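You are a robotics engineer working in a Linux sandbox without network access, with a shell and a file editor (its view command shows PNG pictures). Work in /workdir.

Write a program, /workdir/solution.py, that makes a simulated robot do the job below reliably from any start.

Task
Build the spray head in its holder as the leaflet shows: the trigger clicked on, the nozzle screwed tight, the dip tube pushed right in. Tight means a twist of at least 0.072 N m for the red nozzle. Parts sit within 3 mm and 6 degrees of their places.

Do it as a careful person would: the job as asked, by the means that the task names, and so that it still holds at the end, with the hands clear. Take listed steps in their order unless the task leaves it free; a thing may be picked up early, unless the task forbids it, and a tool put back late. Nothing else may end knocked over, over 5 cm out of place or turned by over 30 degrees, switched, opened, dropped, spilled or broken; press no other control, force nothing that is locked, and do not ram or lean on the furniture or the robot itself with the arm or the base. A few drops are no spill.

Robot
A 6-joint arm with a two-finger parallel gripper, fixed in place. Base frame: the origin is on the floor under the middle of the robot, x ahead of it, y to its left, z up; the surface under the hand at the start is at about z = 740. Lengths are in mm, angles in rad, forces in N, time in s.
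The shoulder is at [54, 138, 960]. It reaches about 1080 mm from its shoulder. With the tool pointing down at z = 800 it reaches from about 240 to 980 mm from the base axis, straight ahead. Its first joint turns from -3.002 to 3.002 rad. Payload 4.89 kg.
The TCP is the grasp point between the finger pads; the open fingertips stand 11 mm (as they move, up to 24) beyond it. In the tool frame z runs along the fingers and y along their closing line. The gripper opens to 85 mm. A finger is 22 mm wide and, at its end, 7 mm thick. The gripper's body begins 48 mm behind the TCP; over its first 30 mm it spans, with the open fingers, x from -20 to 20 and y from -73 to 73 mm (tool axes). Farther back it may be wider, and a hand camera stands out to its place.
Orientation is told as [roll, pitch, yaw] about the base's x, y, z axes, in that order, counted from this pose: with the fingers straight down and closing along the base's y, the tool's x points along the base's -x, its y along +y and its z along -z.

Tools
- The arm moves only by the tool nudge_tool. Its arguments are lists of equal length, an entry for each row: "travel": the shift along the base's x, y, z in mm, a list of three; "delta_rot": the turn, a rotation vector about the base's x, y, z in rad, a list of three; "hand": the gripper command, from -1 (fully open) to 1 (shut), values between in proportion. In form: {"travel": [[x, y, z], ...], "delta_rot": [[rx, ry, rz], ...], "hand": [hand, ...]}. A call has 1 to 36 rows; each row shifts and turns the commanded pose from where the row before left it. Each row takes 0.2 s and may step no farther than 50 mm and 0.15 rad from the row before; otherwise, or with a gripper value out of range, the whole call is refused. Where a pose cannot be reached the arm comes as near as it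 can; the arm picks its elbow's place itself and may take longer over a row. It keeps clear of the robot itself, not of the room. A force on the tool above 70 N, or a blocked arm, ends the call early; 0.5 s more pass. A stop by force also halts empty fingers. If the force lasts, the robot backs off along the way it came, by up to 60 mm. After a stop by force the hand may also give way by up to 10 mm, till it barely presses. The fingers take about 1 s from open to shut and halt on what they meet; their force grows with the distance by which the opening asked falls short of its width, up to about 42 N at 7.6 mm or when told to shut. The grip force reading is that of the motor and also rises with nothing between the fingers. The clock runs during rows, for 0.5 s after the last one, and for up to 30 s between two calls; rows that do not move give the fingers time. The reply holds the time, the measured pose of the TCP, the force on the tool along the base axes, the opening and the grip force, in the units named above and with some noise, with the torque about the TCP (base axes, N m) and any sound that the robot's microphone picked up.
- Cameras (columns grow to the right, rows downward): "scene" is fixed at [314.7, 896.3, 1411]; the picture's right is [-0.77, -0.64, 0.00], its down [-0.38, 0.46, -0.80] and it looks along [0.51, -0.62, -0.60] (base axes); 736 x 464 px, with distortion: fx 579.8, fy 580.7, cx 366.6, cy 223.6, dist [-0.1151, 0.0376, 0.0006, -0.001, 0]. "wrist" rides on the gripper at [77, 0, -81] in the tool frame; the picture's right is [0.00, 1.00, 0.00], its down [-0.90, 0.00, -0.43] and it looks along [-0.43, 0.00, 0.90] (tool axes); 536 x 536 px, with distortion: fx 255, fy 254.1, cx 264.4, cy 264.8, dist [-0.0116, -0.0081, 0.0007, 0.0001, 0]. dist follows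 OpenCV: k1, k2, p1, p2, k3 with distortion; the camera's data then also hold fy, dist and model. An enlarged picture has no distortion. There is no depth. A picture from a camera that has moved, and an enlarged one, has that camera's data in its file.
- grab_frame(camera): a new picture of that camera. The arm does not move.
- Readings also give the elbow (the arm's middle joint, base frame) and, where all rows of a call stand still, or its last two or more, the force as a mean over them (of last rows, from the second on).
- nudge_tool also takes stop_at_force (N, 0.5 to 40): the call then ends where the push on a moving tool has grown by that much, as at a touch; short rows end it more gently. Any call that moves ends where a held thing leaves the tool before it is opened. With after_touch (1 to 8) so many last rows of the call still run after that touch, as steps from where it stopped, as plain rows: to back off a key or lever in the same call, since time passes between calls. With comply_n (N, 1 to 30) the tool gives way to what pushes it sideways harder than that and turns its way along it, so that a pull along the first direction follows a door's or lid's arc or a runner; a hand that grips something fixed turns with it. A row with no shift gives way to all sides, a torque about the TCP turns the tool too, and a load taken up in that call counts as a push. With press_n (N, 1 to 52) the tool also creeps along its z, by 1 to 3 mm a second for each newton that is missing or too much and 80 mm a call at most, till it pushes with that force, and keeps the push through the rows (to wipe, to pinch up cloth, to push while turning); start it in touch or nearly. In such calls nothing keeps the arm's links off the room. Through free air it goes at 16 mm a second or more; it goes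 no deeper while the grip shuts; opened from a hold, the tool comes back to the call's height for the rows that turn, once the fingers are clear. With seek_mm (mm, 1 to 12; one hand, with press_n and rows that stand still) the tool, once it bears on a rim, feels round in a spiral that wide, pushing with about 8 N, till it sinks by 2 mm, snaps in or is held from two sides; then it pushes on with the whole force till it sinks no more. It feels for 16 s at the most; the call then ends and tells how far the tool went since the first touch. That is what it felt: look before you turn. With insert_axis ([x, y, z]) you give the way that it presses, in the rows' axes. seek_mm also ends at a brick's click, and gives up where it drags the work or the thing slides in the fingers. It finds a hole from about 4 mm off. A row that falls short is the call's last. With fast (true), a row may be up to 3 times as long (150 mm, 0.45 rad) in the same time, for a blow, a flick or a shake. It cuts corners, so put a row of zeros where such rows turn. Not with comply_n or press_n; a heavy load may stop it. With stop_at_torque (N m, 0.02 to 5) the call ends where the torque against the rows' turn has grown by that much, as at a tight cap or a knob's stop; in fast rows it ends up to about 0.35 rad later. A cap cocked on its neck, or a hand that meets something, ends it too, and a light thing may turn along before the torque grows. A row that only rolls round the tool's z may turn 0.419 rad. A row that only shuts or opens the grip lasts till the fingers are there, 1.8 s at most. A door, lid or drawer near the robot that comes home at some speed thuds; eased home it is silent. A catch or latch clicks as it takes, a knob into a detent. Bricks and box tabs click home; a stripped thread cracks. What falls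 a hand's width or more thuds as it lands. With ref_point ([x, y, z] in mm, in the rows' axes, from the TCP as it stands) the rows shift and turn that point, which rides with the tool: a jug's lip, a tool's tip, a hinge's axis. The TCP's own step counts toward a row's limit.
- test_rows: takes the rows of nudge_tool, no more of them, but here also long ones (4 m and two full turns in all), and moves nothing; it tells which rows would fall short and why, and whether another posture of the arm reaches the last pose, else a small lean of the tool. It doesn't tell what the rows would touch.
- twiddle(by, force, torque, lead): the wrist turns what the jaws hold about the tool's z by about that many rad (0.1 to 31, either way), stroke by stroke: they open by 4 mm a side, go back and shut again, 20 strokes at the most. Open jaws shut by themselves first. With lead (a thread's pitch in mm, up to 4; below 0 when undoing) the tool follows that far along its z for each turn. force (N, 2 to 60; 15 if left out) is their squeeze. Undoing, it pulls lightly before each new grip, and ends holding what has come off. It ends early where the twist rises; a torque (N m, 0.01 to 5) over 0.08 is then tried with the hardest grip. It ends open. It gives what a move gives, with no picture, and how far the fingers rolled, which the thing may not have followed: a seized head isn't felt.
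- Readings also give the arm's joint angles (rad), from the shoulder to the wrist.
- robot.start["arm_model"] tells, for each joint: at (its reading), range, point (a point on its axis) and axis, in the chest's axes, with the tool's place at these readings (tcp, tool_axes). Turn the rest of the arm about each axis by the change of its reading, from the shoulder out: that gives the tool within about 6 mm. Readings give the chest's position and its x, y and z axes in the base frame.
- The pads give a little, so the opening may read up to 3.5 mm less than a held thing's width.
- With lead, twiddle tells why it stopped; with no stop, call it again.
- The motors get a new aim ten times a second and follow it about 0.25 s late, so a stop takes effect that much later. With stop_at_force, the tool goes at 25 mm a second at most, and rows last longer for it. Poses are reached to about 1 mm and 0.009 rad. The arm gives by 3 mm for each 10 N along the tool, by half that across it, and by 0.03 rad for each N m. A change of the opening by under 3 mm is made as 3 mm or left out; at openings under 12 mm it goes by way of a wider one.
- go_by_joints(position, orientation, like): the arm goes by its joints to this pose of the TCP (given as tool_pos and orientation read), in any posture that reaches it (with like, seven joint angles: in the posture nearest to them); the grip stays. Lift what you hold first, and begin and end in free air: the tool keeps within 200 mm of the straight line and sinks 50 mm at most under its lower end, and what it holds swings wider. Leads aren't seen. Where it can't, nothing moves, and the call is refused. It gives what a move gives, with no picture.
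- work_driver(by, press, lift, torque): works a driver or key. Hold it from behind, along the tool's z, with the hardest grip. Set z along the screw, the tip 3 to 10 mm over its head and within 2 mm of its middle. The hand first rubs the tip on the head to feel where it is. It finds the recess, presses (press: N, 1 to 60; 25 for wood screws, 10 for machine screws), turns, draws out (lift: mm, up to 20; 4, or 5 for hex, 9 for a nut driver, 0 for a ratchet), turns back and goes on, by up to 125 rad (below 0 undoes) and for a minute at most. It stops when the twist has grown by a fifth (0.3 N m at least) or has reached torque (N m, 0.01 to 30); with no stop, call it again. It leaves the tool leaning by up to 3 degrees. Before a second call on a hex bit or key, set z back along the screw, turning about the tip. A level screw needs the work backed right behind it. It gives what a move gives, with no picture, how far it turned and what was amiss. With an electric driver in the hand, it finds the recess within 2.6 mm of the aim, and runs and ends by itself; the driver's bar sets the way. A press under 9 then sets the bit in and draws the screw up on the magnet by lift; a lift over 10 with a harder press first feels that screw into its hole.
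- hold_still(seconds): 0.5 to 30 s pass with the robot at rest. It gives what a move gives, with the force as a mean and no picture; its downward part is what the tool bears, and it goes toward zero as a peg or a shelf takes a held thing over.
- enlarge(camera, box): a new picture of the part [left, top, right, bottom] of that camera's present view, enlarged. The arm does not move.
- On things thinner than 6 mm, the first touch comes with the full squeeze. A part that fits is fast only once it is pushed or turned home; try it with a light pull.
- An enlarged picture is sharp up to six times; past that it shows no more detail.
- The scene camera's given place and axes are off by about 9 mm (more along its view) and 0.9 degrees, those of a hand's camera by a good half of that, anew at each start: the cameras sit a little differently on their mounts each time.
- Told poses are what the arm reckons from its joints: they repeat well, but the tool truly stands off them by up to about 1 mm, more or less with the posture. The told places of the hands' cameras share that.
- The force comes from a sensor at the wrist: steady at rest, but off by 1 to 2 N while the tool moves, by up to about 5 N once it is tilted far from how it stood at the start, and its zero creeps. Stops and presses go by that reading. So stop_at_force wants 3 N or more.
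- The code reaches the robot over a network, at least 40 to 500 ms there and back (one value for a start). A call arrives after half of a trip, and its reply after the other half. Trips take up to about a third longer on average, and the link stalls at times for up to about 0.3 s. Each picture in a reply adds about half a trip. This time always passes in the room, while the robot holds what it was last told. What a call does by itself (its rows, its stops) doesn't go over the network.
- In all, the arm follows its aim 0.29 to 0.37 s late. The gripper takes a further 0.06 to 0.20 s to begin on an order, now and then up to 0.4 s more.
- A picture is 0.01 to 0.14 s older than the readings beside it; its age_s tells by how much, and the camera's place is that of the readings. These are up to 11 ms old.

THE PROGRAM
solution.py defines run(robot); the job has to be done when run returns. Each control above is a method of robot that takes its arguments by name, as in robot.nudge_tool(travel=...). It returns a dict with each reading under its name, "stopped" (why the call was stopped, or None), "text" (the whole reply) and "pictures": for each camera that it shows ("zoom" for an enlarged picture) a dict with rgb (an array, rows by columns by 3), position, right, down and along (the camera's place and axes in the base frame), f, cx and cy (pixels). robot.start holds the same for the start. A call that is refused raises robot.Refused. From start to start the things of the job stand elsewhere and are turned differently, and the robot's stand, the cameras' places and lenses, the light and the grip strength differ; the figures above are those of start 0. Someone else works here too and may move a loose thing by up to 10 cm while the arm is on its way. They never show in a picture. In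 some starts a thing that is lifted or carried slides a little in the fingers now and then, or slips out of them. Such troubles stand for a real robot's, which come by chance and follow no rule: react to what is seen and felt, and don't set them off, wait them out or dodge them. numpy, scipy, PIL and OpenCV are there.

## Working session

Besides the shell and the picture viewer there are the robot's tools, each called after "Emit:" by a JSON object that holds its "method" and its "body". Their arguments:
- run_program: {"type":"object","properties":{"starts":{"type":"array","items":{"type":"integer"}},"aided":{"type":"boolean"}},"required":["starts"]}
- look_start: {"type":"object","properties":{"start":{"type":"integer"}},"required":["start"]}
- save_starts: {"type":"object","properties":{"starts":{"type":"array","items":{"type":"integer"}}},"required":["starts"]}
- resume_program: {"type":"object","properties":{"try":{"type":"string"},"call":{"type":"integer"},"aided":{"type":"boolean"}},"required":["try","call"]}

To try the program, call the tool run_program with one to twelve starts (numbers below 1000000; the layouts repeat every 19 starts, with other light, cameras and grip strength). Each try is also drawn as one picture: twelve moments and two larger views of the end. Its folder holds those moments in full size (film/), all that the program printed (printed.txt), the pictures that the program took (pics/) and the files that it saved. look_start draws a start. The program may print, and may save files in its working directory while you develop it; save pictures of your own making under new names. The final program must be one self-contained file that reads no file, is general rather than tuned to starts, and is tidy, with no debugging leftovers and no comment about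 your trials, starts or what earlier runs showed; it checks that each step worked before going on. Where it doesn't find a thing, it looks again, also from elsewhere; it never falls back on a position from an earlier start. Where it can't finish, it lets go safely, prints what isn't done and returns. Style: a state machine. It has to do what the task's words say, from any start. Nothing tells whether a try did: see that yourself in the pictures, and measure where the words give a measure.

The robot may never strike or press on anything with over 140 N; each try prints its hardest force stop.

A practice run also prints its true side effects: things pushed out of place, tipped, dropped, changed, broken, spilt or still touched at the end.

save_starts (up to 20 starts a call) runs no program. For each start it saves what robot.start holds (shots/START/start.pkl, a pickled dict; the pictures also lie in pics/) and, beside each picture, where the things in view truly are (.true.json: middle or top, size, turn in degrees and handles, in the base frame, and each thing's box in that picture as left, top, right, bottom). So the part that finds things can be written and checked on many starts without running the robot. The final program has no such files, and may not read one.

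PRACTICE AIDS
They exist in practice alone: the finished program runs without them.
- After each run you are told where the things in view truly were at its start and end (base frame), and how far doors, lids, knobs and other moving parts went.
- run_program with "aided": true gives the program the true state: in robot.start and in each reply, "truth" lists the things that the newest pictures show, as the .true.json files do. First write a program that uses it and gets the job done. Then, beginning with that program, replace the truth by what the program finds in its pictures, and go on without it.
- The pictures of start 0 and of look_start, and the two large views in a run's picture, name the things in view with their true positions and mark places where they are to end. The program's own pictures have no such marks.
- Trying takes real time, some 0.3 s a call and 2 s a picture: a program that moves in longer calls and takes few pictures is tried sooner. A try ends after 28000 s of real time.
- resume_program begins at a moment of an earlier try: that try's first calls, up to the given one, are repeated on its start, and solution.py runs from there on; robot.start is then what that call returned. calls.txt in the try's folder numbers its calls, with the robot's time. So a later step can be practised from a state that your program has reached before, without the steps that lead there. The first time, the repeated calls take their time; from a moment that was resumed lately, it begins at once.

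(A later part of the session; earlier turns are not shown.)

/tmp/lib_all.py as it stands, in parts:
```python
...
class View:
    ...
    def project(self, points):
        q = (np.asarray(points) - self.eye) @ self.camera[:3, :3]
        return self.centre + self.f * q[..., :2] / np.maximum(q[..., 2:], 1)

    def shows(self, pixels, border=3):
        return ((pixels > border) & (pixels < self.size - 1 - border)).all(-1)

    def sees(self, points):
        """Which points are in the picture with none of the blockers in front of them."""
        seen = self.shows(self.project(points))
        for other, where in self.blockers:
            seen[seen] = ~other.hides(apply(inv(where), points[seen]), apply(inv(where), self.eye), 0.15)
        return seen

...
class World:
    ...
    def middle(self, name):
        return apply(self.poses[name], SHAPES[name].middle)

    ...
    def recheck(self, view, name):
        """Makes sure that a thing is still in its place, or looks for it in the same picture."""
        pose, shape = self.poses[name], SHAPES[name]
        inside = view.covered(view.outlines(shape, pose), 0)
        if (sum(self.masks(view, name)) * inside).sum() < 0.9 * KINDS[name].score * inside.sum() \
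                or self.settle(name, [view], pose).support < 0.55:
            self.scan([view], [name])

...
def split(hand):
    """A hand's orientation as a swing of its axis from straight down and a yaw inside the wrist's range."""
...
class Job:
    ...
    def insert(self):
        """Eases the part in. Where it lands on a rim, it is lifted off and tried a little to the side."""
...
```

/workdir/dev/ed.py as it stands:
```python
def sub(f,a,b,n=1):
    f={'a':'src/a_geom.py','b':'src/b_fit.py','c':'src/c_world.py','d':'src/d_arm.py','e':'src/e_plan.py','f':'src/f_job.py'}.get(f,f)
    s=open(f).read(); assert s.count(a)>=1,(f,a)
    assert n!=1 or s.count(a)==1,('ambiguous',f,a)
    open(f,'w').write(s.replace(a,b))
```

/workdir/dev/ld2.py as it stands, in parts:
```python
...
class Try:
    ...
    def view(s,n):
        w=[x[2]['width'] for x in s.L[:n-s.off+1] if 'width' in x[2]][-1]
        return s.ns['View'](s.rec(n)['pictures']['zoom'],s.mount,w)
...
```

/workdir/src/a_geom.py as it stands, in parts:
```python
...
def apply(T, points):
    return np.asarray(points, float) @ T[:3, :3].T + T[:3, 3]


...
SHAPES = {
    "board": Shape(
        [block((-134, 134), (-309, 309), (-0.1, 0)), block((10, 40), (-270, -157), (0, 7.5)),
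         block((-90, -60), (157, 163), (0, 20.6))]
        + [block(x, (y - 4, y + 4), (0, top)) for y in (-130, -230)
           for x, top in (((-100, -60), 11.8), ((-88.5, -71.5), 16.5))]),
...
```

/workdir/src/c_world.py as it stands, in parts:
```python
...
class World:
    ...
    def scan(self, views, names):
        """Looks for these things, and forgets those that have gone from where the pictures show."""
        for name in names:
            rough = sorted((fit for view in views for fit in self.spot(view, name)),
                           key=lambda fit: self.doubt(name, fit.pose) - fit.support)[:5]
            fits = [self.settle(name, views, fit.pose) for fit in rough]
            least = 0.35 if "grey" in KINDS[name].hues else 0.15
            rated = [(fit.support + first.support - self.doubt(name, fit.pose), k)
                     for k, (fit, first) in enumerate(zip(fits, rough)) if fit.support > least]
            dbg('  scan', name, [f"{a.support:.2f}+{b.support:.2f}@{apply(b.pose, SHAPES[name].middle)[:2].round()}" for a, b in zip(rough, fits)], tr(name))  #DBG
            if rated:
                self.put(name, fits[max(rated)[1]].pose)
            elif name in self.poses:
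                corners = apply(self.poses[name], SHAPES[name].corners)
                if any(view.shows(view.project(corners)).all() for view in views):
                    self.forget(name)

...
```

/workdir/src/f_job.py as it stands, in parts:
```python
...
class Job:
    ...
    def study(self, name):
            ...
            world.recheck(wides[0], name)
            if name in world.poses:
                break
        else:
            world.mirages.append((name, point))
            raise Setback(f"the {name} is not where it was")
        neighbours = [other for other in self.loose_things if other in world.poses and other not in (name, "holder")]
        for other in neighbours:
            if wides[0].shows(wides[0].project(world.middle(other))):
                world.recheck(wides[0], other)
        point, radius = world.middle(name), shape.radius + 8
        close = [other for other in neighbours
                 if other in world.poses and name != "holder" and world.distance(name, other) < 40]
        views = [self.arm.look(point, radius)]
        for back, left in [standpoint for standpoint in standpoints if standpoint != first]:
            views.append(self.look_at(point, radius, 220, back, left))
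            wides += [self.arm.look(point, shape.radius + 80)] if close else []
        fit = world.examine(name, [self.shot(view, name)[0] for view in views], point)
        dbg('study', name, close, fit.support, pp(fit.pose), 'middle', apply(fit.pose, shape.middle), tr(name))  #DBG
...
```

View /tmp/a.png

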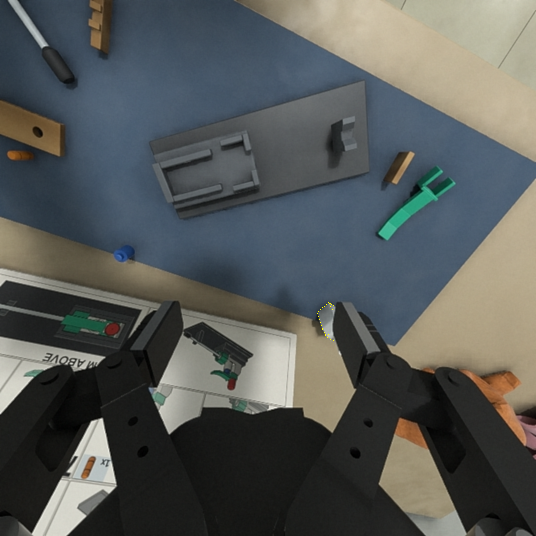

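```bash
cd /workdir && python3 - <<'E'
import sys; sys.path.insert(0,'dev')
from ed import sub
sub('f','''            if wides[0].shows(wides[0].project(world.middle(other))):
                world.recheck(wides[0], other)
''','''            if wides[0].sees(apply(world.poses[other], SHAPES[other].corners)).mean() > 0.6:
                world.recheck(wides[0], other)
''')
sub('c','''                if any(view.shows(view.project(corners)).all() for view in views):
''','''                if any(view.sees(corners).all() for view in views):
''')
E
cat src/a_geom.py
```

```text
"""Builds the spray head in its holder, step by step as the leaflet shows.

Parts are found by colour and then located by fitting their outlines to enlarged
pictures of the wrist camera. A state machine (Job) picks, fits and checks one
part after the other. Lengths are in mm, poses are 4 x 4 matrices in the base frame.
"""
from collections import namedtuple
from copy import copy
from itertools import product

import cv2
import numpy as np
from numpy.linalg import inv, norm
from scipy.spatial import ConvexHull, cKDTree
from scipy.spatial.transform import Rotation

UP = np.array([0.0, 0.0, 1.0])
TABLE_Z = 740.0
BOARD_Z = TABLE_Z + 8.7


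class Setback(Exception):
    """A step did not go as planned; the state machine looks again and retries."""


# ---------------------------------------------------------------- geometry

def shift(*offset):
    T = np.eye(4)
    T[:3, 3] = offset
    return T


def turn(*rotvec):
    T = np.eye(4)
    T[:3, :3] = cv2.Rodrigues(np.array(rotvec, float))[0]
    return T


def apply(T, points):
    return np.asarray(points, float) @ T[:3, :3].T + T[:3, 3]


def rotvec(T):
    return Rotation.from_matrix(T[:3, :3]).as_rotvec()


def unit(v):
    return v / norm(v, axis=-1, keepdims=True)


def wrap(angle):
    return (angle + np.pi) % (2 * np.pi) - np.pi


def heading(v):
    return np.arctan2(v[1], v[0])


def angle_between(a, b):
    return np.arccos(np.clip(unit(a) @ unit(b), -1, 1))


def placed(point, yaw=0.0, pitch=0.0):
    return shift(*point) @ turn(0, 0, yaw) @ turn(0, pitch, 0)


def raised(pose, height):
    return shift(0, 0, height) @ pose


def backed(hand, distance):
    return hand @ shift(0, 0, -distance)


def hand_at(point, yaw=0.0, lean=0.0):
    """Hand pose. The camera looks along yaw; with lean > 0 the fingers point that way too."""
    return placed(point, yaw, np.pi - lean)


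# ---------------------------------------------------------------- shapes

def block(x, y, z, bevel=0.0):
    """Corner points of a box, with rounded edges if bevel is given."""
    rounding = unit(np.array([(1, 0, 0), (0, 1, 0), (0, 0, 1), (1, 1, 0), (1, 0, 1), (0, 1, 1.0)])) - 1
    return np.unique([np.array([cx, cy, cz]) + bevel * r * (sx, sy, sz)
                      for sx, cx in zip((-1, 1), sorted(x))
                      for sy, cy in zip((-1, 1), sorted(y))
                      for sz, cz in zip((-1, 1), sorted(z)) for r in rounding], axis=0)


def lathe(profile, frame=np.eye(4), sides=40):
    """Points of a round solid about the frame's z, from (radius, height) pairs."""
    a = np.arange(sides) * 2 * np.pi / sides
    return apply(frame, np.concatenate([np.c_[r * np.cos(a), r * np.sin(a), 0 * a + z] for r, z in profile]))


def prism(outline, y):
    return np.array([(x, side, z) for x, z in outline for side in y], float)


class Shape:
    """A union of convex solids, with rings (the rims of bores) drawn on it.

    The ends (balls: middle, radius) of a long thing count more in a fit, for only they tell where it lies lengthwise.
    """

    def __init__(self, solids, rings=(), ends=()):
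        edges, self.planes, skin = [], [], []
        for points in solids:
            hull = ConvexHull(points)
            normals = hull.equations[:, :3]
            for face, (corners, neighbours) in enumerate(zip(hull.simplices, hull.neighbors)):
                for k, other in enumerate(neighbours):
                    if other > face and normals[face] @ normals[other] < 0.99999:
                        edges.append((points[corners[k - 1]], points[corners[k - 2]], normals[face], normals[other]))
            self.planes.append(np.unique(hull.equations.round(4), axis=0))
            skin += [self._cover(points[corners]) for corners in hull.simplices]
        for radius, frame in rings:
            ring = lathe([(radius, 0)], frame)
            edges += [(a, b, frame[:3, 2], frame[:3, 2]) for a, b in zip(ring, np.roll(ring, 1, 0))]
        self.a, self.b, self.left, self.right = np.array(edges).transpose(1, 0, 2)
        fold = (self.left * self.right).sum(1)
        self.sharp = (fold < np.cos(np.radians(38))) | (fold > 0.999999)
        self.solids, self.rings, self.ends = solids, rings, list(ends)
        self.corners = np.concatenate(solids)
        self.middle = (self.corners.min(0) + self.corners.max(0)) / 2
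        self.radius = norm(self.corners - self.middle, axis=1).max()
        skin = np.concatenate(skin)
        cell = np.clip(self.radius / 40, 1.5, 3)
        self.skin = skin[np.unique(np.round(skin / cell), axis=0, return_index=True)[1]]
        self.landmarks, gaps = np.zeros((70, 3)), np.full(len(self.skin), np.inf)
        for landmark in self.landmarks:  # each as far as can be from those before
            landmark[:] = self.skin[gaps.argmax()]
            gaps = np.minimum(gaps, norm(self.skin - landmark, axis=1))

    @staticmethod
    def _cover(triangle):
        n = int(min(60, norm(triangle - np.roll(triangle, 1, 0), axis=1).max() / 2 + 1))
        i, j = np.triu_indices(n + 1)
        return np.c_[i, j - i, n - j] @ triangle / n

    def hides(self, points, eye, margin=-0.12):
        """Which of the points this shape hides from the eye (all in the shape's frame)."""
        hidden = np.zeros(len(points), bool)
        for planes in self.planes:
            rate = (eye - points) @ planes[:, :3].T
            meet = (margin - points @ planes[:, :3].T - planes[:, 3]) / np.where(rate == 0, 1e-12, rate)
            hidden |= np.where(rate < 0, meet, 0).max(1, initial=0) < np.where(rate >= 0, meet, 1).min(1, initial=1)
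        for radius, frame in self.rings:  # what lies in a bore shows through its mouth
            inner, outer = apply(inv(frame), points), apply(inv(frame), eye)
            mouth = inner + (outer - inner) * inner[:, 2:] / (inner[:, 2:] - outer[2])
            hidden &= (inner[:, 2] * outer[2] > 0) | (norm([inner[:, :2], mouth[:, :2]], axis=2).max(0) > radius - 0.3)
        return hidden

    def edges(self, eye, step):
        """Points, step apart, on the edges seen from the eye, and the edges' directions."""
        left = ((eye - self.a) * self.left).sum(1) > 0
        right = ((eye - self.a) * self.right).sum(1) > 0
        shown = (left != right) | (left & right & self.sharp)
        a, along = self.a[shown], (self.b - self.a)[shown]
        length = norm(np.cross(along, unit(eye - a)), axis=1)
        ends = np.cumsum(length)
        marks = np.arange(step / 2, length.sum(), step)
        k = np.searchsorted(ends, marks)
        points = a[k] + along[k] * (1 - (ends[k] - marks) / length[k])[:, None]
        seen = ~self.hides(points, eye)
        return points[seen], unit(along[k])[seen]


def mirrored(points):
    return [points, points * (1, -1, 1)]


def tip_reach(width):
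    """How far the fingertips stand beyond the TCP at this opening."""
    return np.sqrt(57.15 ** 2 - (width / 2 - 6.1) ** 2) - 33.3


def pads(width):
    tip, arc = tip_reach(width), np.linspace(0, np.pi / 2, 7)
    outline = [(side * (6.1 + 4.9 * np.cos(a)), tip - 4.9 + 4.9 * np.sin(a)) for side in (-1, 1) for a in arc]
    outline += [(-11, tip - 37.4), (11, tip - 37.4)]
    half = width / 2
    return Shape(mirrored(prism(outline, (half, half + 1.56))) + mirrored(prism(outline, (half + 1.56, half + 6.55))))


def hand_boxes(shut, opened):
    """The room that the hand takes between two openings, as rows of x, |y| and z ranges in its own frame."""
    inner, outer, tip, back = shut / 2, opened / 2, max(tip_reach(shut), tip_reach(opened)), tip_reach(opened)
    return np.array([
        (-11, 11, inner, outer + 6.6, back - 37, tip),          # pads
        (-8, 8, inner, outer + 10, back - 37, tip - 4),         # their backs
        (-8, 8, inner, outer + 14, back - 37, tip - 11),
        (-14.5, 14.5, inner, outer + 39, back - 58, tip - 37),  # finger joints
        (-20, 20, inner, 60, -48, tip - 52),                    # links
        (-20, 20, 0, 74, -100, -48),                            # palm
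        (-42, 42, 0, 44, -200, -98),                            # flange
        (-56, -30, 0, 18, -123, -83),                           # plug
        (35, 100, 0, 22, -130, -84)])                           # camera


def box_gap(points, boxes):
    """How near points in the hand's frame come to its boxes, up to 15 mm."""
    points = np.c_[points[:, 0], abs(points[:, 1]), points[:, 2]]
    low, high = boxes[:, ::2], boxes[:, 1::2]
    points = points[((points > low.min(0) - 15) & (points < high.max(0) + 15)).all(1)][:, None]
    return norm(np.maximum(low - points, points - high).clip(0), axis=2).min(initial=15)


def fingers(width):
    """The fingers as far as the wrist camera sees them; a little thicker, so that no fit clings to their edges."""
    boxes = hand_boxes(width - 1.2, width)[:4]
    return Shape([solid for box in boxes for solid in mirrored(block(*box.reshape(3, 2)))])


# Places in the pump body's frame: z runs up the barrel, x toward the collar.
BARREL_TOP = shift(0, 0, 72)
CYLINDER_TOP = shift(24, 0, 44)
COLLAR = shift(42, 0, 16.5) @ turn(0, np.pi / 2, 0)

SHAPES = {
    "board": Shape(
        [block((-134, 134), (-309, 309), (-0.1, 0)), block((10, 40), (-270, -157), (0, 7.5)),
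         block((-90, -60), (157, 163), (0, 20.6))]
        + [block(x, (y - 4, y + 4), (0, top)) for y in (-130, -230)
           for x, top in (((-100, -60), 11.8), ((-88.5, -71.5), 16.5))]),
    "leaflet": Shape([prism([(0, 0), (135, 265), (192, 0)], (-210, 210))]),
    "holder": Shape(
        [block((-105, 105), (-40, 40), (0, 8), 1.3), block((-98.8, -7), (-26.2, 26.2), (5, 24), 1.3),
         block((-98.8, -91.5), (-18.2, 18.2), (22, 34), 1), block((70, 80), (-12, 12), (6, 37.5))]
        + mirrored(block((-91.5, -43), (12.5, 18.2), (22, 34), 1))
        + mirrored(block((-32.7, -12.4), (17.1, 22.1), (22, 34), 1))
        + mirrored(block((-12.4, -7), (8, 22.1), (22, 34), 1))
        + mirrored(prism([(12, 36), (12, 45.8), (8, 45.8), (3.5, 40.5), (3.5, 36)], (70, 80))[:, [1, 0, 2]])),
    "body": Shape(
        [lathe([(7.5, 43), (7.5, 72)]), lathe([(10.8, -27), (10.8, 0)], CYLINDER_TOP),
         np.r_[block((-14, 8.2), (-12, 12), (2, 35), 1.5), block((-10.2, 8.2), (-12, 12), (35, 44.3), 1.5)],
         block((-14, 42), (-12, 12), (0, 18), 2), lathe([(16.45, 0), (16.45, 22)], COLLAR)],
        [(5.25, BARREL_TOP), (8.9, CYLINDER_TOP)]),
    "spring": Shape([lathe([(5.6, 0), (5.6, 13.6)])], [(4.3, turn(np.pi, 0, 0)), (4.3, shift(0, 0, 13.6))]),
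    "piston": Shape([lathe([(7.6, 0), (7.6, 18)]), lathe([(4, 17), (4, 22.6), (3, 23.6)])]),
    "trigger": Shape(
        mirrored(block((-18.5, 1), (8, 11.6), (0, 13.2), 0.7))
        + [block((0, 3), (-11.55, 11.55), (2, 17.3), 0.7),
           prism([(1, 17.2), (27.7, 17.6), (28.1, 12.3), (1, 12)], (-7.5, 7.5)),
           prism([(27.7, 17.6), (45.6, 22.4), (47.3, 17.4), (28.1, 12.3)], (-7.5, 7.5)),
           prism([(45.6, 22.4), (60.1, 30), (60.5, 26.4), (47.3, 17.4)], (-7.5, 7.5))]),
    "pin": Shape([lathe([(3.2, 0), (4, 0.9), (4, 19.1), (3.2, 20)])]),
    "nozzle": Shape([lathe([(10.5, 0), (10.5, 19.2), (9, 22)])], [(8.2, turn(np.pi, 0, 0))]),
    "tube": Shape([lathe([(3, 0), (3, 130)]), lathe([(4, 127), (6.45, 131), (6.45, 150), (5.2, 152)])],
                  ends=[((0, 0, 1), 7), ((0, 0, 139), 16)]),
}
```

```bash
cd /workdir && python3 dev/final.py && wc -l solution.py && grep -n -i -E "dbg|truth|pickle|open\(|start [0-9]|trial" solution.py; tail -12 solution.py; cp solution.py /workdir/final_v1.py
```

```text
1765 lines ['tr(', 'tr(']
1765 solution.py
            self.retreat()

    def set_free(self):
        """The last resort: lowers what the hand holds until it rests, lets go and moves clear."""
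        if self.gripping:
            self.arm.feel(-UP * (self.arm.pose[2, 3] - TABLE_Z), 3)
            self.arm.set_grip(self.hold.opening)
        self.arm.feel(UP * 80, 4)


def run(robot):
    Job(robot).run()
```

Emit:
{"method": "run_program", "body": {"starts": [200,201,202,203,204,205,206,207,208,209,210,211], "aided": false}}

```text
start 200: the program ran to its end; ended at 1100 s after 552 calls; force stops 0; side effects: none; picture: runs/031_start200/film.png
truly, at the start (base frame, mm): spray head holder middle [534.0, 311.0, 772.0], turned -18.0 degrees; pump body middle [663.0, 537.0, 785.0], turned -54.0 degrees; steel spring middle [438.0, 71.0, 756.0], turned -47.0 degrees; blue piston middle [681.0, 93.0, 761.0], turned -52.0 degrees; orange swirl pin middle [563.0, 175.0, 759.0], turned -161.0 degrees; white dip tube middle [466.0, 139.0, 752.0], turned 147.0 degrees; green trigger middle [495.0, 513.0, 765.0], turned -90.0 degrees; red nozzle middle [697.0, -20.0, 750.0], turned -141.0 degrees; blue work board middle [570.0, 320.0, 755.0], turned -90.0 degrees
truly, at the end (base frame, mm): spray head holder middle [534.0, 311.0, 772.0], turned -18.0 degrees; pump body middle [598.0, 428.0, 764.0], turned -36.0 degrees; blue piston middle [604.0, 438.0, 762.0], turned -28.0 degrees; white dip tube middle [466.0, 139.0, 752.0], turned 147.0 degrees; green trigger middle [619.0, 445.0, 762.0], turned -36.0 degrees; red nozzle middle [599.0, 472.0, 760.0], turned -48.0 degrees; blue work board middle [570.0, 320.0, 755.0], turned -90.0 degrees; leaflet middle [873.0, 413.0, 873.0], turned -90.0 degrees; orange t-shirt middle [786.0, 773.0, 770.0], its own corners (two of the hem, then the upper outer ends) [[754.0, 762.0, 748.0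], [780.0, 755.0, 741.0], [844.0, 687.0, 741.0], [759.0, 873.0, 742.0]], the middle of its top edge [830.0, 790.0, 742.0], 22% lying open
setback: the nozzle has moved
setback: the nozzle is not home
setback: the body has moved
setback: the body has moved
setback: what looked like the nozzle is something else
setback: what looked like the nozzle is something else
setback: what looked like the nozzle is something else
setback: what looked like the nozzle is something else
setback: what looked like the nozzle is something else
setback: what looked like the nozzle is something else
setback: what looked like the nozzle is something else
setback: what looked like the nozzle is something else
setback: the nozzle has moved
not done: nozzle, tube

start 201: the program ran to its end; ended at 764 s after 342 calls; force stops 0; side effects: none; picture: runs/031_start201/film.png
truly, at the start (base frame, mm): spray head holder middle [637.0, 264.0, 772.0], turned -106.0 degrees; pump body middle [717.0, 513.0, 785.0], turned 84.0 degrees; steel spring middle [595.0, 17.0, 756.0], turned -142.0 degrees; blue piston middle [589.0, 119.0, 761.0], turned -30.0 degrees; orange swirl pin middle [665.0, 54.0, 759.0], turned -133.0 degrees; white dip tube middle [496.0, 163.0, 754.0], turned -109.0 degrees; green trigger middle [576.0, 440.0, 757.0], turned -53.0 degrees; red nozzle middle [763.0, -8.0, 750.0], turned -89.0 degrees; blue work board middle [612.0, 272.0, 755.0], turned -91.0 degrees
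truly, at the end (base frame, mm): spray head holder middle [638.0, 264.0, 772.0], turned -106.0 degrees; pump body middle [652.0, 315.0, 809.0], turned -106.0 degrees; blue piston middle [652.0, 316.0, 819.0], turned 37.0 degrees; white dip tube middle [625.0, 217.0, 789.0], turned -106.0 degrees; green trigger middle [650.0, 307.0, 834.0], turned -105.0 degrees; red nozzle middle [659.0, 339.0, 844.0], turned 169.0 degrees; blue work board middle [612.0, 272.0, 755.0], turned -91.0 degrees; leaflet middle [933.0, 263.0, 873.0], turned -82.0 degrees
setback: the nozzle has moved
done: the spray head is built

start 202: the program ran to its end; ended at 804 s after 398 calls; force stops 0; side effects: none; picture: runs/031_start202/film.png
truly, at the start (base frame, mm): spray head holder middle [711.0, 327.0, 772.0], turned 27.0 degrees; pump body middle [747.0, 625.0, 785.0], turned 166.0 degrees; steel spring middle [614.0, 45.0, 756.0], turned -40.0 degrees; blue piston middle [586.0, 185.0, 761.0], turned 16.0 degrees; orange swirl pin middle [831.0, 162.0, 759.0], turned 61.0 degrees; white dip tube middle [610.0, 130.0, 753.0], turned 8.0 degrees; green trigger middle [645.0, 513.0, 765.0], turned -90.0 degrees; red nozzle middle [880.0, 18.0, 750.0], turned 91.0 degrees; blue work board middle [720.0, 320.0, 755.0], turned -90.0 degrees
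truly, at the end (base frame, mm): spray head holder middle [711.0, 327.0, 772.0], turned 27.0 degrees; pump body middle [665.0, 302.0, 809.0], turned 27.0 degrees; blue piston middle [664.0, 301.0, 819.0], turned 29.0 degrees; white dip tube middle [754.0, 349.0, 789.0], turned 28.0 degrees; green trigger middle [671.0, 306.0, 834.0], turned 27.0 degrees; red nozzle middle [642.0, 291.0, 844.0], turned 58.0 degrees; blue work board middle [720.0, 320.0, 755.0], turned -90.0 degrees; leaflet middle [1026.0, 322.0, 873.0], turned -88.0 degrees
done: the spray head is built

start 203: the program ran to its end; ended at 626 s after 302 calls; force stops 0; side effects: none; picture: runs/031_start203/film.png
truly, at the start (base frame, mm): spray head holder middle [576.0, 338.0, 772.0], turned -95.0 degrees; pump body middle [638.0, 666.0, 785.0], turned 0.0 degrees; steel spring middle [482.0, 95.0, 756.0], turned 60.0 degrees; blue piston middle [652.0, 267.0, 761.0], turned -104.0 degrees; orange swirl pin middle [530.0, 149.0, 759.0], turned -135.0 degrees; white dip tube middle [443.0, 327.0, 753.0], turned -79.0 degrees; green trigger middle [506.0, 594.0, 757.0], turned 129.0 degrees; red nozzle middle [637.0, 95.0, 760.0], turned 48.0 degrees
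truly, at the end (base frame, mm): spray head holder middle [577.0, 338.0, 772.0], turned -95.0 degrees; pump body middle [581.0, 391.0, 809.0], turned -94.0 degrees; blue piston middle [582.0, 392.0, 819.0], turned -40.0 degrees; white dip tube middle [573.0, 290.0, 789.0], turned -95.0 degrees; green trigger middle [581.0, 383.0, 834.0], turned -94.0 degrees; red nozzle middle [583.0, 416.0, 844.0], turned 58.0 degrees; blue work board middle [570.0, 370.0, 755.0], turned -90.0 degrees; leaflet middle [845.0, 457.0, 873.0], turned -89.0 degrees
setback: the holder is not to be seen
done: the spray head is built

start 204: the program ran to its end; ended at 820 s after 376 calls; force stops 0; side effects: none; picture: runs/031_start204/film.png
truly, at the start (base frame, mm): spray head holder middle [672.0, 399.0, 772.0], turned -60.0 degrees; pump body middle [829.0, 559.0, 785.0], turned -37.0 degrees; blue piston middle [872.0, 341.0, 747.0], turned 95.0 degrees; orange swirl pin middle [616.0, 140.0, 759.0], turned 170.0 degrees; white dip tube middle [614.0, 251.0, 753.0], turned -2.0 degrees; green trigger middle [641.0, 584.0, 757.0], turned 150.0 degrees; red nozzle middle [821.0, 98.0, 760.0], turned -132.0 degrees
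truly, at the end (base frame, mm): spray head holder middle [672.0, 399.0, 772.0], turned -60.0 degrees; pump body middle [646.0, 444.0, 809.0], turned -60.0 degrees; blue piston middle [645.0, 445.0, 819.0], turned -1.0 degrees; white dip tube middle [697.0, 357.0, 789.0], turned -60.0 degrees; green trigger middle [650.0, 438.0, 834.0], turned -59.0 degrees; red nozzle middle [633.0, 466.0, 844.0], turned -116.0 degrees; blue work board middle [720.0, 370.0, 755.0], turned -90.0 degrees; leaflet middle [1034.0, 412.0, 873.0], turned -100.0 degrees
done: the spray head is built

start 205: the program ran to its end; ended at 1009 s after 436 calls; force stops 0; side effects: none; picture: runs/031_start205/film.png
truly, at the start (base frame, mm): spray head holder middle [638.0, 353.0, 772.0], turned -91.0 degrees; pump body middle [715.0, 501.0, 785.0], turned 173.0 degrees; steel spring middle [505.0, 106.0, 756.0], turned -100.0 degrees; blue piston middle [723.0, 231.0, 761.0], turned -24.0 degrees; orange swirl pin middle [491.0, 301.0, 759.0], turned 6.0 degrees; white dip tube middle [475.0, 204.0, 750.0], turned 76.0 degrees; green trigger middle [549.0, 557.0, 757.0], turned -165.0 degrees; red nozzle middle [738.0, 107.0, 760.0], turned 74.0 degrees
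truly, at the end (base frame, mm): spray head holder middle [638.0, 354.0, 772.0], turned -91.0 degrees; pump body middle [639.0, 406.0, 809.0], turned -91.0 degrees; blue piston middle [639.0, 408.0, 819.0], turned 47.0 degrees; white dip tube middle [637.0, 305.0, 789.0], turned -91.0 degrees; green trigger middle [639.0, 399.0, 834.0], turned -90.0 degrees; red nozzle middle [639.0, 431.0, 844.0], turned 66.0 degrees; blue work board middle [618.0, 354.0, 755.0], turned -91.0 degrees; leaflet middle [907.0, 302.0, 873.0], turned -100.0 degrees
setback: the nozzle has moved
setback: the body has moved
setback: the body has moved
setback: the part has left the fingers
done: the spray head is built

start 206: the program ran to its end; ended at 882 s after 390 calls; force stops 0; side effects: none; picture: runs/031_start206/film.png
truly, at the start (base frame, mm): spray head holder middle [628.0, 261.0, 772.0], turned 38.0 degrees; pump body middle [643.0, 516.0, 785.0], turned 120.0 degrees; steel spring middle [769.0, 16.0, 746.0], turned -95.0 degrees; blue piston middle [493.0, 187.0, 761.0], turned 160.0 degrees; orange swirl pin middle [627.0, 109.0, 759.0], turned -138.0 degrees; white dip tube middle [495.0, 72.0, 754.0], turned 98.0 degrees; green trigger middle [536.0, 436.0, 757.0], turned 6.0 degrees; red nozzle middle [715.0, 10.0, 760.0], turned -1.0 degrees; blue work board middle [623.0, 256.0, 755.0], turned -93.0 degrees
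truly, at the end (base frame, mm): spray head holder middle [628.0, 261.0, 772.0], turned 38.0 degrees; pump body middle [587.0, 229.0, 809.0], turned 38.0 degrees; blue piston middle [586.0, 228.0, 819.0], turned 171.0 degrees; white dip tube middle [667.0, 291.0, 789.0], turned 38.0 degrees; green trigger middle [593.0, 233.0, 834.0], turned 38.0 degrees; red nozzle middle [568.0, 213.0, 844.0], turned -19.0 degrees; blue work board middle [623.0, 256.0, 755.0], turned -93.0 degrees; leaflet middle [924.0, 257.0, 873.0], turned -96.0 degrees
setback: the part has left the fingers
setback: the part has left the fingers
done: the spray head is built

start 207: the program ran to its end; ended at 858 s after 376 calls; force stops 0; side effects: none; picture: runs/031_start207/film.png
truly, at the start (base frame, mm): spray head holder middle [740.0, 370.0, 772.0], turned -90.0 degrees; pump body middle [810.0, 650.0, 785.0], turned 76.0 degrees; steel spring middle [867.0, 322.0, 747.0], turned 105.0 degrees; blue piston middle [701.0, 168.0, 761.0], turned -13.0 degrees; orange swirl pin middle [645.0, 224.0, 759.0], turned 41.0 degrees; white dip tube middle [568.0, 195.0, 745.0], turned -91.0 degrees; green trigger middle [682.0, 533.0, 757.0], turned 65.0 degrees; red nozzle middle [841.0, 126.0, 760.0], turned -147.0 degrees
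truly, at the end (base frame, mm): spray head holder middle [741.0, 371.0, 772.0], turned -90.0 degrees; pump body middle [741.0, 423.0, 809.0], turned -90.0 degrees; blue piston middle [741.0, 424.0, 819.0], turned 69.0 degrees; white dip tube middle [741.0, 322.0, 789.0], turned -90.0 degrees; green trigger middle [741.0, 416.0, 834.0], turned -90.0 degrees; red nozzle middle [741.0, 448.0, 844.0], turned -153.0 degrees; blue work board middle [720.0, 370.0, 755.0], turned -90.0 degrees; leaflet middle [1010.0, 340.0, 873.0], turned -96.0 degrees
setback: the nozzle has moved
done: the spray head is built

start 208: the program ran to its end; ended at 792 s after 357 calls; force stops 0; side effects: none; picture: runs/031_start208/film.png
truly, at the start (base frame, mm): spray head holder middle [657.0, 324.0, 772.0], turned 85.0 degrees; pump body middle [732.0, 589.0, 785.0], turned -26.0 degrees; steel spring middle [550.0, 69.0, 756.0], turned -13.0 degrees; blue piston middle [460.0, 176.0, 747.0], turned -88.0 degrees; orange swirl pin middle [489.0, 237.0, 759.0], turned -39.0 degrees; white dip tube middle [537.0, 118.0, 754.0], turned 13.0 degrees; green trigger middle [537.0, 445.0, 757.0], turned -58.0 degrees; red nozzle middle [734.0, 77.0, 760.0], turned 145.0 degrees
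truly, at the end (base frame, mm): spray head holder middle [657.0, 323.0, 772.0], turned 85.0 degrees; pump body middle [653.0, 271.0, 809.0], turned 85.0 degrees; blue piston middle [653.0, 270.0, 819.0], turned -36.0 degrees; white dip tube middle [662.0, 372.0, 789.0], turned 85.0 degrees; green trigger middle [654.0, 278.0, 834.0], turned 85.0 degrees; red nozzle middle [651.0, 246.0, 844.0], turned 130.0 degrees; leaflet middle [878.0, 270.0, 873.0], turned -89.0 degrees; blue work board middle [620.0, 320.0, 755.0], turned -90.0 degrees
setback: the part has left the fingers
done: the spray head is built

start 209: the program ran to its end; ended at 879 s after 413 calls; force stops 0; side effects: none; picture: runs/031_start209/film.png
truly, at the start (base frame, mm): spray head holder middle [768.0, 337.0, 772.0], turned 44.0 degrees; pump body middle [829.0, 519.0, 785.0], turned -112.0 degrees; steel spring middle [850.0, 79.0, 756.0], turned 36.0 degrees; blue piston middle [605.0, 269.0, 761.0], turned -31.0 degrees; orange swirl pin middle [779.0, 202.0, 759.0], turned 38.0 degrees; white dip tube middle [679.0, 194.0, 757.0], turned -170.0 degrees; green trigger middle [705.0, 527.0, 757.0], turned 171.0 degrees; red nozzle middle [810.0, 110.0, 760.0], turned -90.0 degrees; blue work board middle [720.0, 370.0, 755.0], turned -90.0 degrees
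truly, at the end (base frame, mm): spray head holder middle [768.0, 337.0, 772.0], turned 44.0 degrees; pump body middle [730.0, 300.0, 809.0], turned 44.0 degrees; blue piston middle [730.0, 300.0, 819.0], turned -14.0 degrees; white dip tube middle [803.0, 371.0, 789.0], turned 44.0 degrees; green trigger middle [735.0, 305.0, 834.0], turned 44.0 degrees; red nozzle middle [712.0, 283.0, 844.0], turned -98.0 degrees; blue work board middle [720.0, 370.0, 755.0], turned -90.0 degrees; leaflet middle [997.0, 462.0, 873.0], turned -93.0 degrees
setback: the part has left the fingers
setback: the part has left the fingers
done: the spray head is built

start 210: the program ran to its end; ended at 616 s after 285 calls; force stops 0; side effects: none; picture: runs/031_start210/film.png
truly, at the start (base frame, mm): spray head holder middle [586.0, 299.0, 772.0], turned 125.0 degrees; pump body middle [741.0, 481.0, 785.0], turned 73.0 degrees; steel spring middle [636.0, -9.0, 756.0], turned 131.0 degrees; blue piston middle [742.0, 185.0, 761.0], turned -160.0 degrees; orange swirl pin middle [672.0, 77.0, 759.0], turned -151.0 degrees; white dip tube middle [539.0, 62.0, 762.0], turned 46.0 degrees; green trigger middle [572.0, 468.0, 757.0], turned -12.0 degrees; red nozzle middle [743.0, 1.0, 760.0], turned -143.0 degrees
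truly, at the end (base frame, mm): spray head holder middle [586.0, 299.0, 772.0], turned 125.0 degrees; pump body middle [617.0, 256.0, 809.0], turned 125.0 degrees; steel spring middle [650.0, 24.0, 763.0], turned 172.0 degrees; blue piston middle [742.0, 185.0, 761.0], turned -160.0 degrees; orange swirl pin middle [672.0, 77.0, 759.0], turned -151.0 degrees; white dip tube middle [539.0, 62.0, 762.0], turned 46.0 degrees; green trigger middle [572.0, 468.0, 757.0], turned -12.0 degrees; red nozzle middle [743.0, 1.0, 760.0], turned -143.0 degrees; blue work board middle [620.0, 270.0, 755.0], turned -90.0 degrees; leaflet middle [907.0, 234.0, 873.0], turned -84.0 degrees
setback: the part has left the fingers
setback: there is no room to grip the spring
setback: there is no room to grip the spring
setback: there is no room to grip the spring
setback: there is no room to grip the spring
setback: what looked like the spring is something else
setback: what looked like the spring is something else
setback: the spring is not where it was
setback: what looked like the spring is something else
setback: there is no room to grip the spring
setback: the spring is not where it was
setback: what looked like the spring is something else
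setback: what looked like the spring is something else
setback: there is no room to grip the spring
setback: the spring is not where it was
not done: spring, piston, trigger, pin, nozzle, tube

start 211: the program ran to its end; ended at 617 s after 281 calls; force stops 0; side effects: none; picture: runs/031_start211/film.png
truly, at the start (base frame, mm): spray head holder middle [735.0, 361.0, 772.0], turned 93.0 degrees; pump body middle [815.0, 511.0, 785.0], turned 16.0 degrees; steel spring middle [666.0, 44.0, 756.0], turned 173.0 degrees; blue piston middle [844.0, 228.0, 761.0], turned -86.0 degrees; orange swirl pin middle [696.0, 94.0, 759.0], turned 144.0 degrees; white dip tube middle [585.0, 76.0, 752.0], turned 120.0 degrees; green trigger middle [689.0, 532.0, 757.0], turned -165.0 degrees; red nozzle middle [789.0, 52.0, 760.0], turned 165.0 degrees
truly, at the end (base frame, mm): spray head holder middle [735.0, 361.0, 772.0], turned 94.0 degrees; pump body middle [739.0, 308.0, 809.0], turned 93.0 degrees; blue piston middle [739.0, 307.0, 819.0], turned -5.0 degrees; white dip tube middle [733.0, 409.0, 789.0], turned 94.0 degrees; green trigger middle [739.0, 316.0, 834.0], turned 93.0 degrees; red nozzle middle [740.0, 283.0, 844.0], turned 162.0 degrees; blue work board middle [720.0, 320.0, 755.0], turned -90.0 degrees; leaflet middle [1031.0, 340.0, 873.0], turned -95.0 degrees
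done: the spray head is built
```

View /workdir/runs/031_start200/film.png

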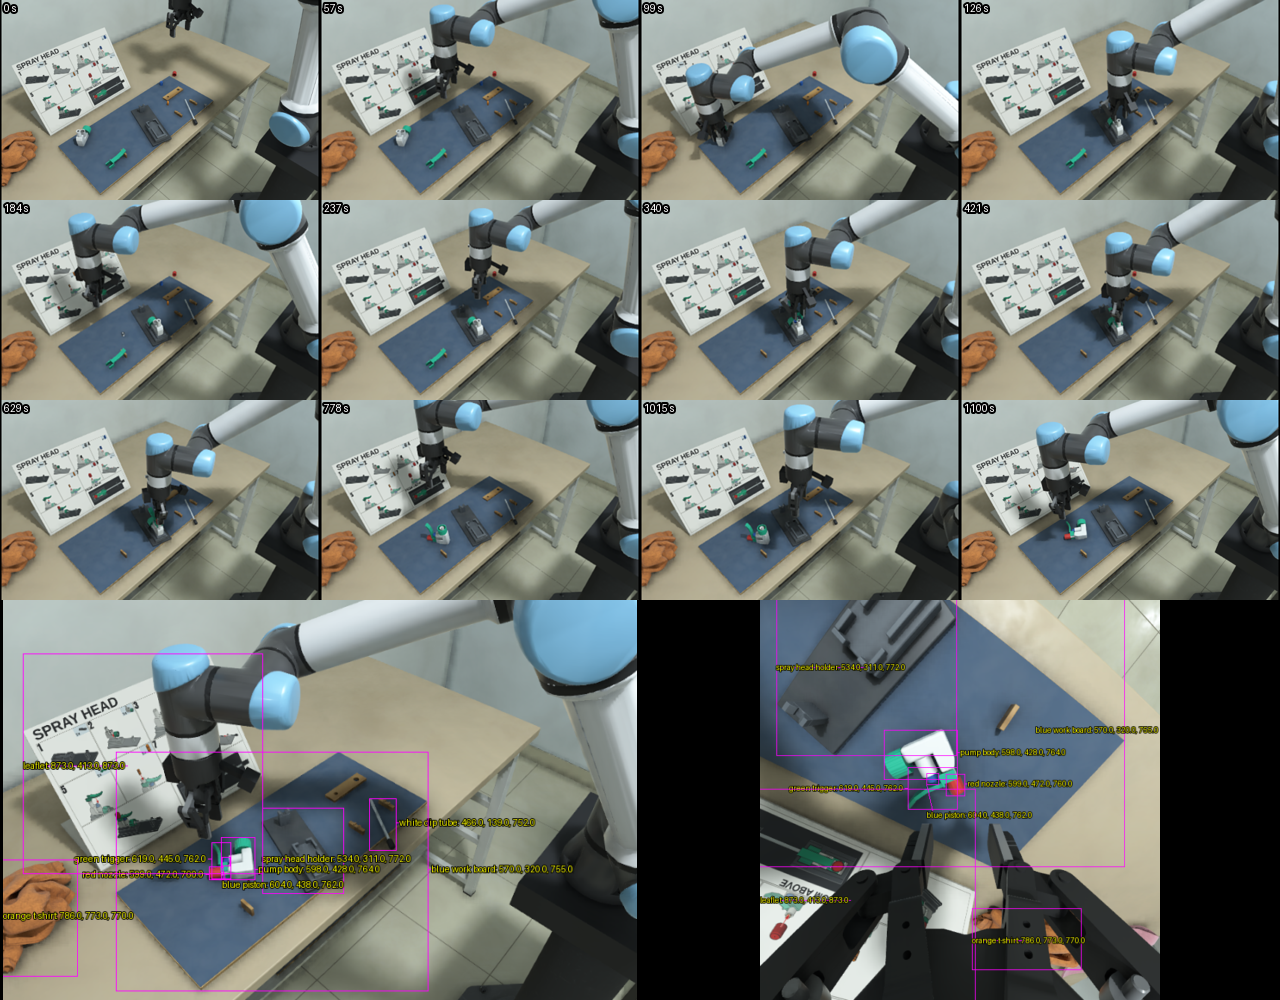

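View /workdir/runs/031_start210/film.png

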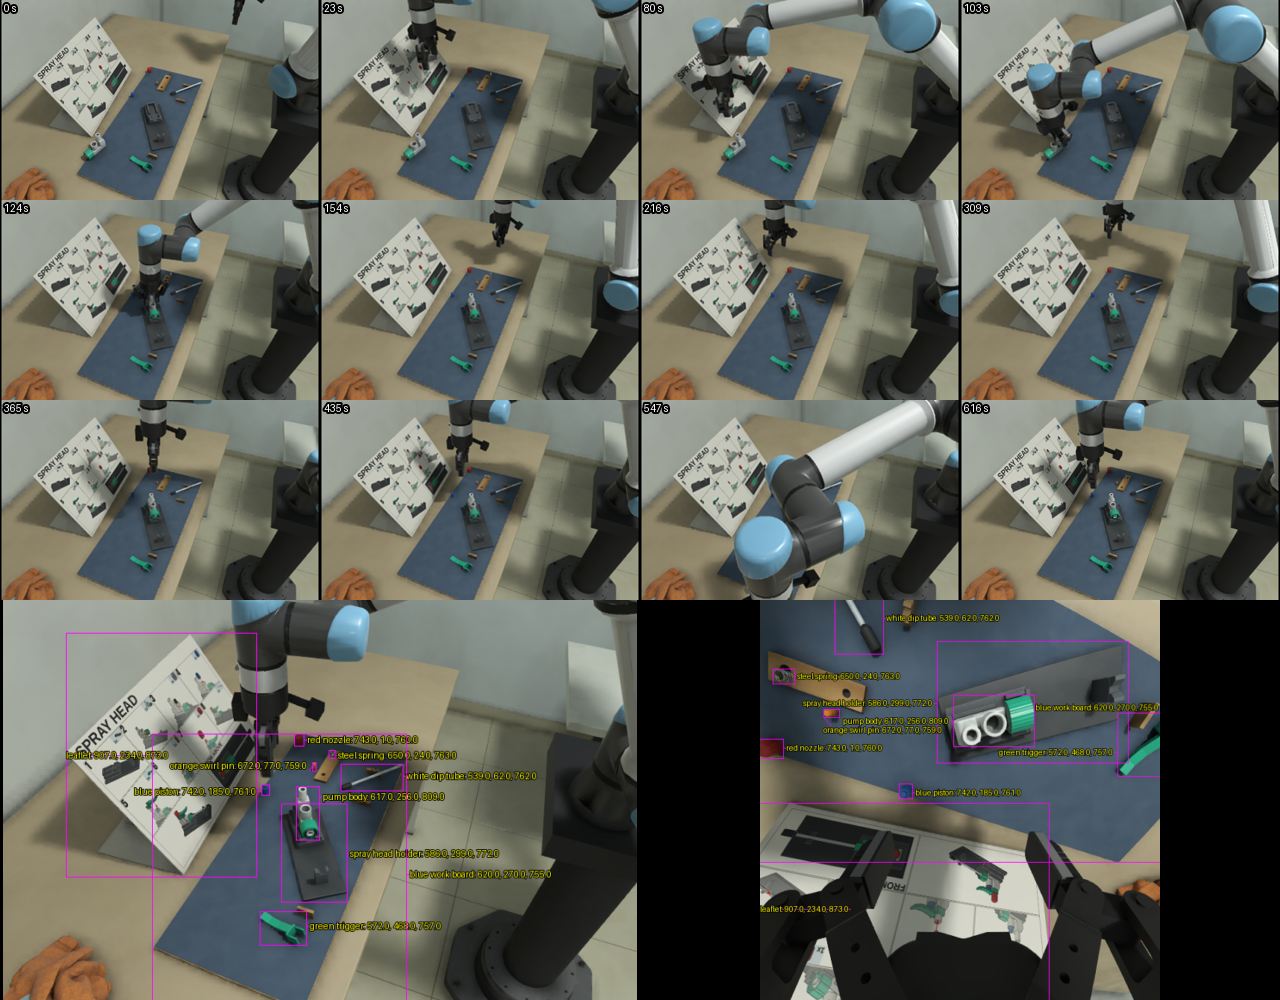

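```bash
cd /workdir; ls runs/031_start200; grep -n -E "twiddle" runs/031_start200/calls.txt; sed -n '300,400p' runs/031_start200/calls.txt | cut -c1-200
```

```text
calls.txt
film
film.png
pics
printed.txt
solution.py
292:292 629.5 s twiddle
315:315 677.5 s twiddle
300 642.9 s nudge_tool
301 643.0 s enlarge
302 647.1 s nudge_tool
303 647.2 s enlarge
304 649.5 s nudge_tool
305 649.6 s enlarge
306 652.4 s nudge_tool
307 652.5 s enlarge
308 659.2 s nudge_tool
309 662.1 s nudge_tool
310 662.3 s enlarge
311 663.8 s nudge_tool
312 664.9 s nudge_tool
313 667.4 s nudge_tool
314 668.7 s nudge_tool
315 677.5 s twiddle
316 678.4 s nudge_tool
317 681.3 s nudge_tool
318 683.2 s nudge_tool
319 683.4 s enlarge
320 689.6 s nudge_tool
321 692.3 s nudge_tool
322 692.4 s enlarge
323 693.0 s enlarge
324 693.5 s enlarge
325 695.8 s nudge_tool
326 698.3 s nudge_tool
327 698.5 s enlarge
328 699.2 s enlarge
329 701.7 s nudge_tool
330 701.8 s enlarge
331 705.4 s nudge_tool
332 705.5 s enlarge
333 709.2 s enlarge
334 712.4 s nudge_tool
335 715.1 s nudge_tool
336 715.2 s enlarge
337 715.8 s enlarge
338 716.3 s enlarge
339 718.8 s nudge_tool
340 721.4 s nudge_tool
341 721.5 s enlarge
342 722.2 s enlarge
343 724.7 s nudge_tool
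344 724.8 s enlarge
345 728.4 s nudge_tool
346 728.6 s enlarge
347 736.8 s nudge_tool
348 738.5 s nudge_tool
349 739.4 s nudge_tool
350 740.7 s nudge_tool
351 742.5 s nudge_tool
352 744.8 s nudge_tool
353 746.5 s nudge_tool
354 746.7 s enlarge
355 749.4 s nudge_tool
356 749.5 s enlarge
357 752.5 s nudge_tool
358 752.7 s enlarge
359 753.3 s enlarge
360 755.8 s nudge_tool
361 755.9 s enlarge
362 758.2 s nudge_tool
363 758.3 s enlarge
364 764.0 s nudge_tool
365 767.6 s nudge_tool
366 767.7 s enlarge
367 770.8 s nudge_tool
368 770.9 s enlarge
369 773.2 s nudge_tool
370 773.3 s enlarge
371 775.4 s nudge_tool
372 775.5 s enlarge
373 777.8 s nudge_tool
374 777.9 s enlarge
375 780.2 s nudge_tool
376 780.3 s enlarge
377 788.1 s nudge_tool
378 788.2 s enlarge
379 790.8 s nudge_tool
380 791.0 s enlarge
381 792.9 s nudge_tool
382 793.1 s enlarge
383 793.4 s enlarge
384 795.9 s nudge_tool
385 796.0 s enlarge
386 798.3 s nudge_tool
387 798.4 s enlarge
388 805.3 s nudge_tool
389 809.5 s nudge_tool
390 809.7 s enlarge
391 812.5 s nudge_tool
392 812.6 s enlarge
393 815.1 s nudge_tool
394 815.2 s enlarge
395 818.2 s nudge_tool
396 818.3 s enlarge
397 821.6 s nudge_tool
398 821.7 s enlarge
399 824.2 s nudge_tool
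400 824.4 s enlarge
```

```bash
cd /workdir && sed -n '270,300p' runs/031_start200/calls.txt | tr '\n' ';'; python3 - <<'E'
import glob,os,cv2,numpy as np
d='runs/031_start200/'
calls=[l.split() for l in open(d+'calls.txt')]
en=[int(c[0]) for c in calls if c[-1]=='enlarge']
pics=sorted(glob.glob(d+'pics/*_zoom.png'),key=lambda f:int(os.path.basename(f).split('_')[0]))
print(len(en),len(pics))
m=dict(zip(en,pics))
sel=[n for n in en if 283<=n<=324]
print(sel)
ims=[]
for n in sel[:20]:
    im=cv2.resize(cv2.imread(m[n]),(380,380)); cv2.putText(im,str(n),(5,25),0,0.8,(0,255,255),2); ims.append(im)
while len(ims)%5: ims.append(0*ims[0])
cv2.imwrite('/tmp/a.png',np.vstack([np.hstack(ims[i:i+5]) for i in range(0,len(ims),5)]))
E
```

```text
270 528.5 s enlarge;271 529.6 s enlarge;272 532.2 s nudge_tool;273 532.3 s enlarge;274 535.0 s nudge_tool;275 535.1 s enlarge;276 542.5 s nudge_tool;277 544.9 s nudge_tool;278 545.1 s enlarge;279 546.6 s nudge_tool;280 547.9 s nudge_tool;281 550.4 s nudge_tool;282 551.7 s nudge_tool;283 553.6 s nudge_tool;284 553.8 s enlarge;285 558.2 s nudge_tool;286 560.9 s nudge_tool;287 561.0 s enlarge;288 561.8 s enlarge;289 563.4 s nudge_tool;290 564.5 s nudge_tool;291 570.5 s nudge_tool;292 629.5 s twiddle;293 630.6 s nudge_tool;294 632.7 s nudge_tool;295 635.3 s nudge_tool;296 637.0 s nudge_tool;297 637.1 s enlarge;298 639.8 s nudge_tool;299 640.0 s enlarge;300 642.9 s nudge_tool;219 219
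[284, 287, 288, 297, 299, 301, 303, 305, 307, 310, 319, 322, 323, 324]
```

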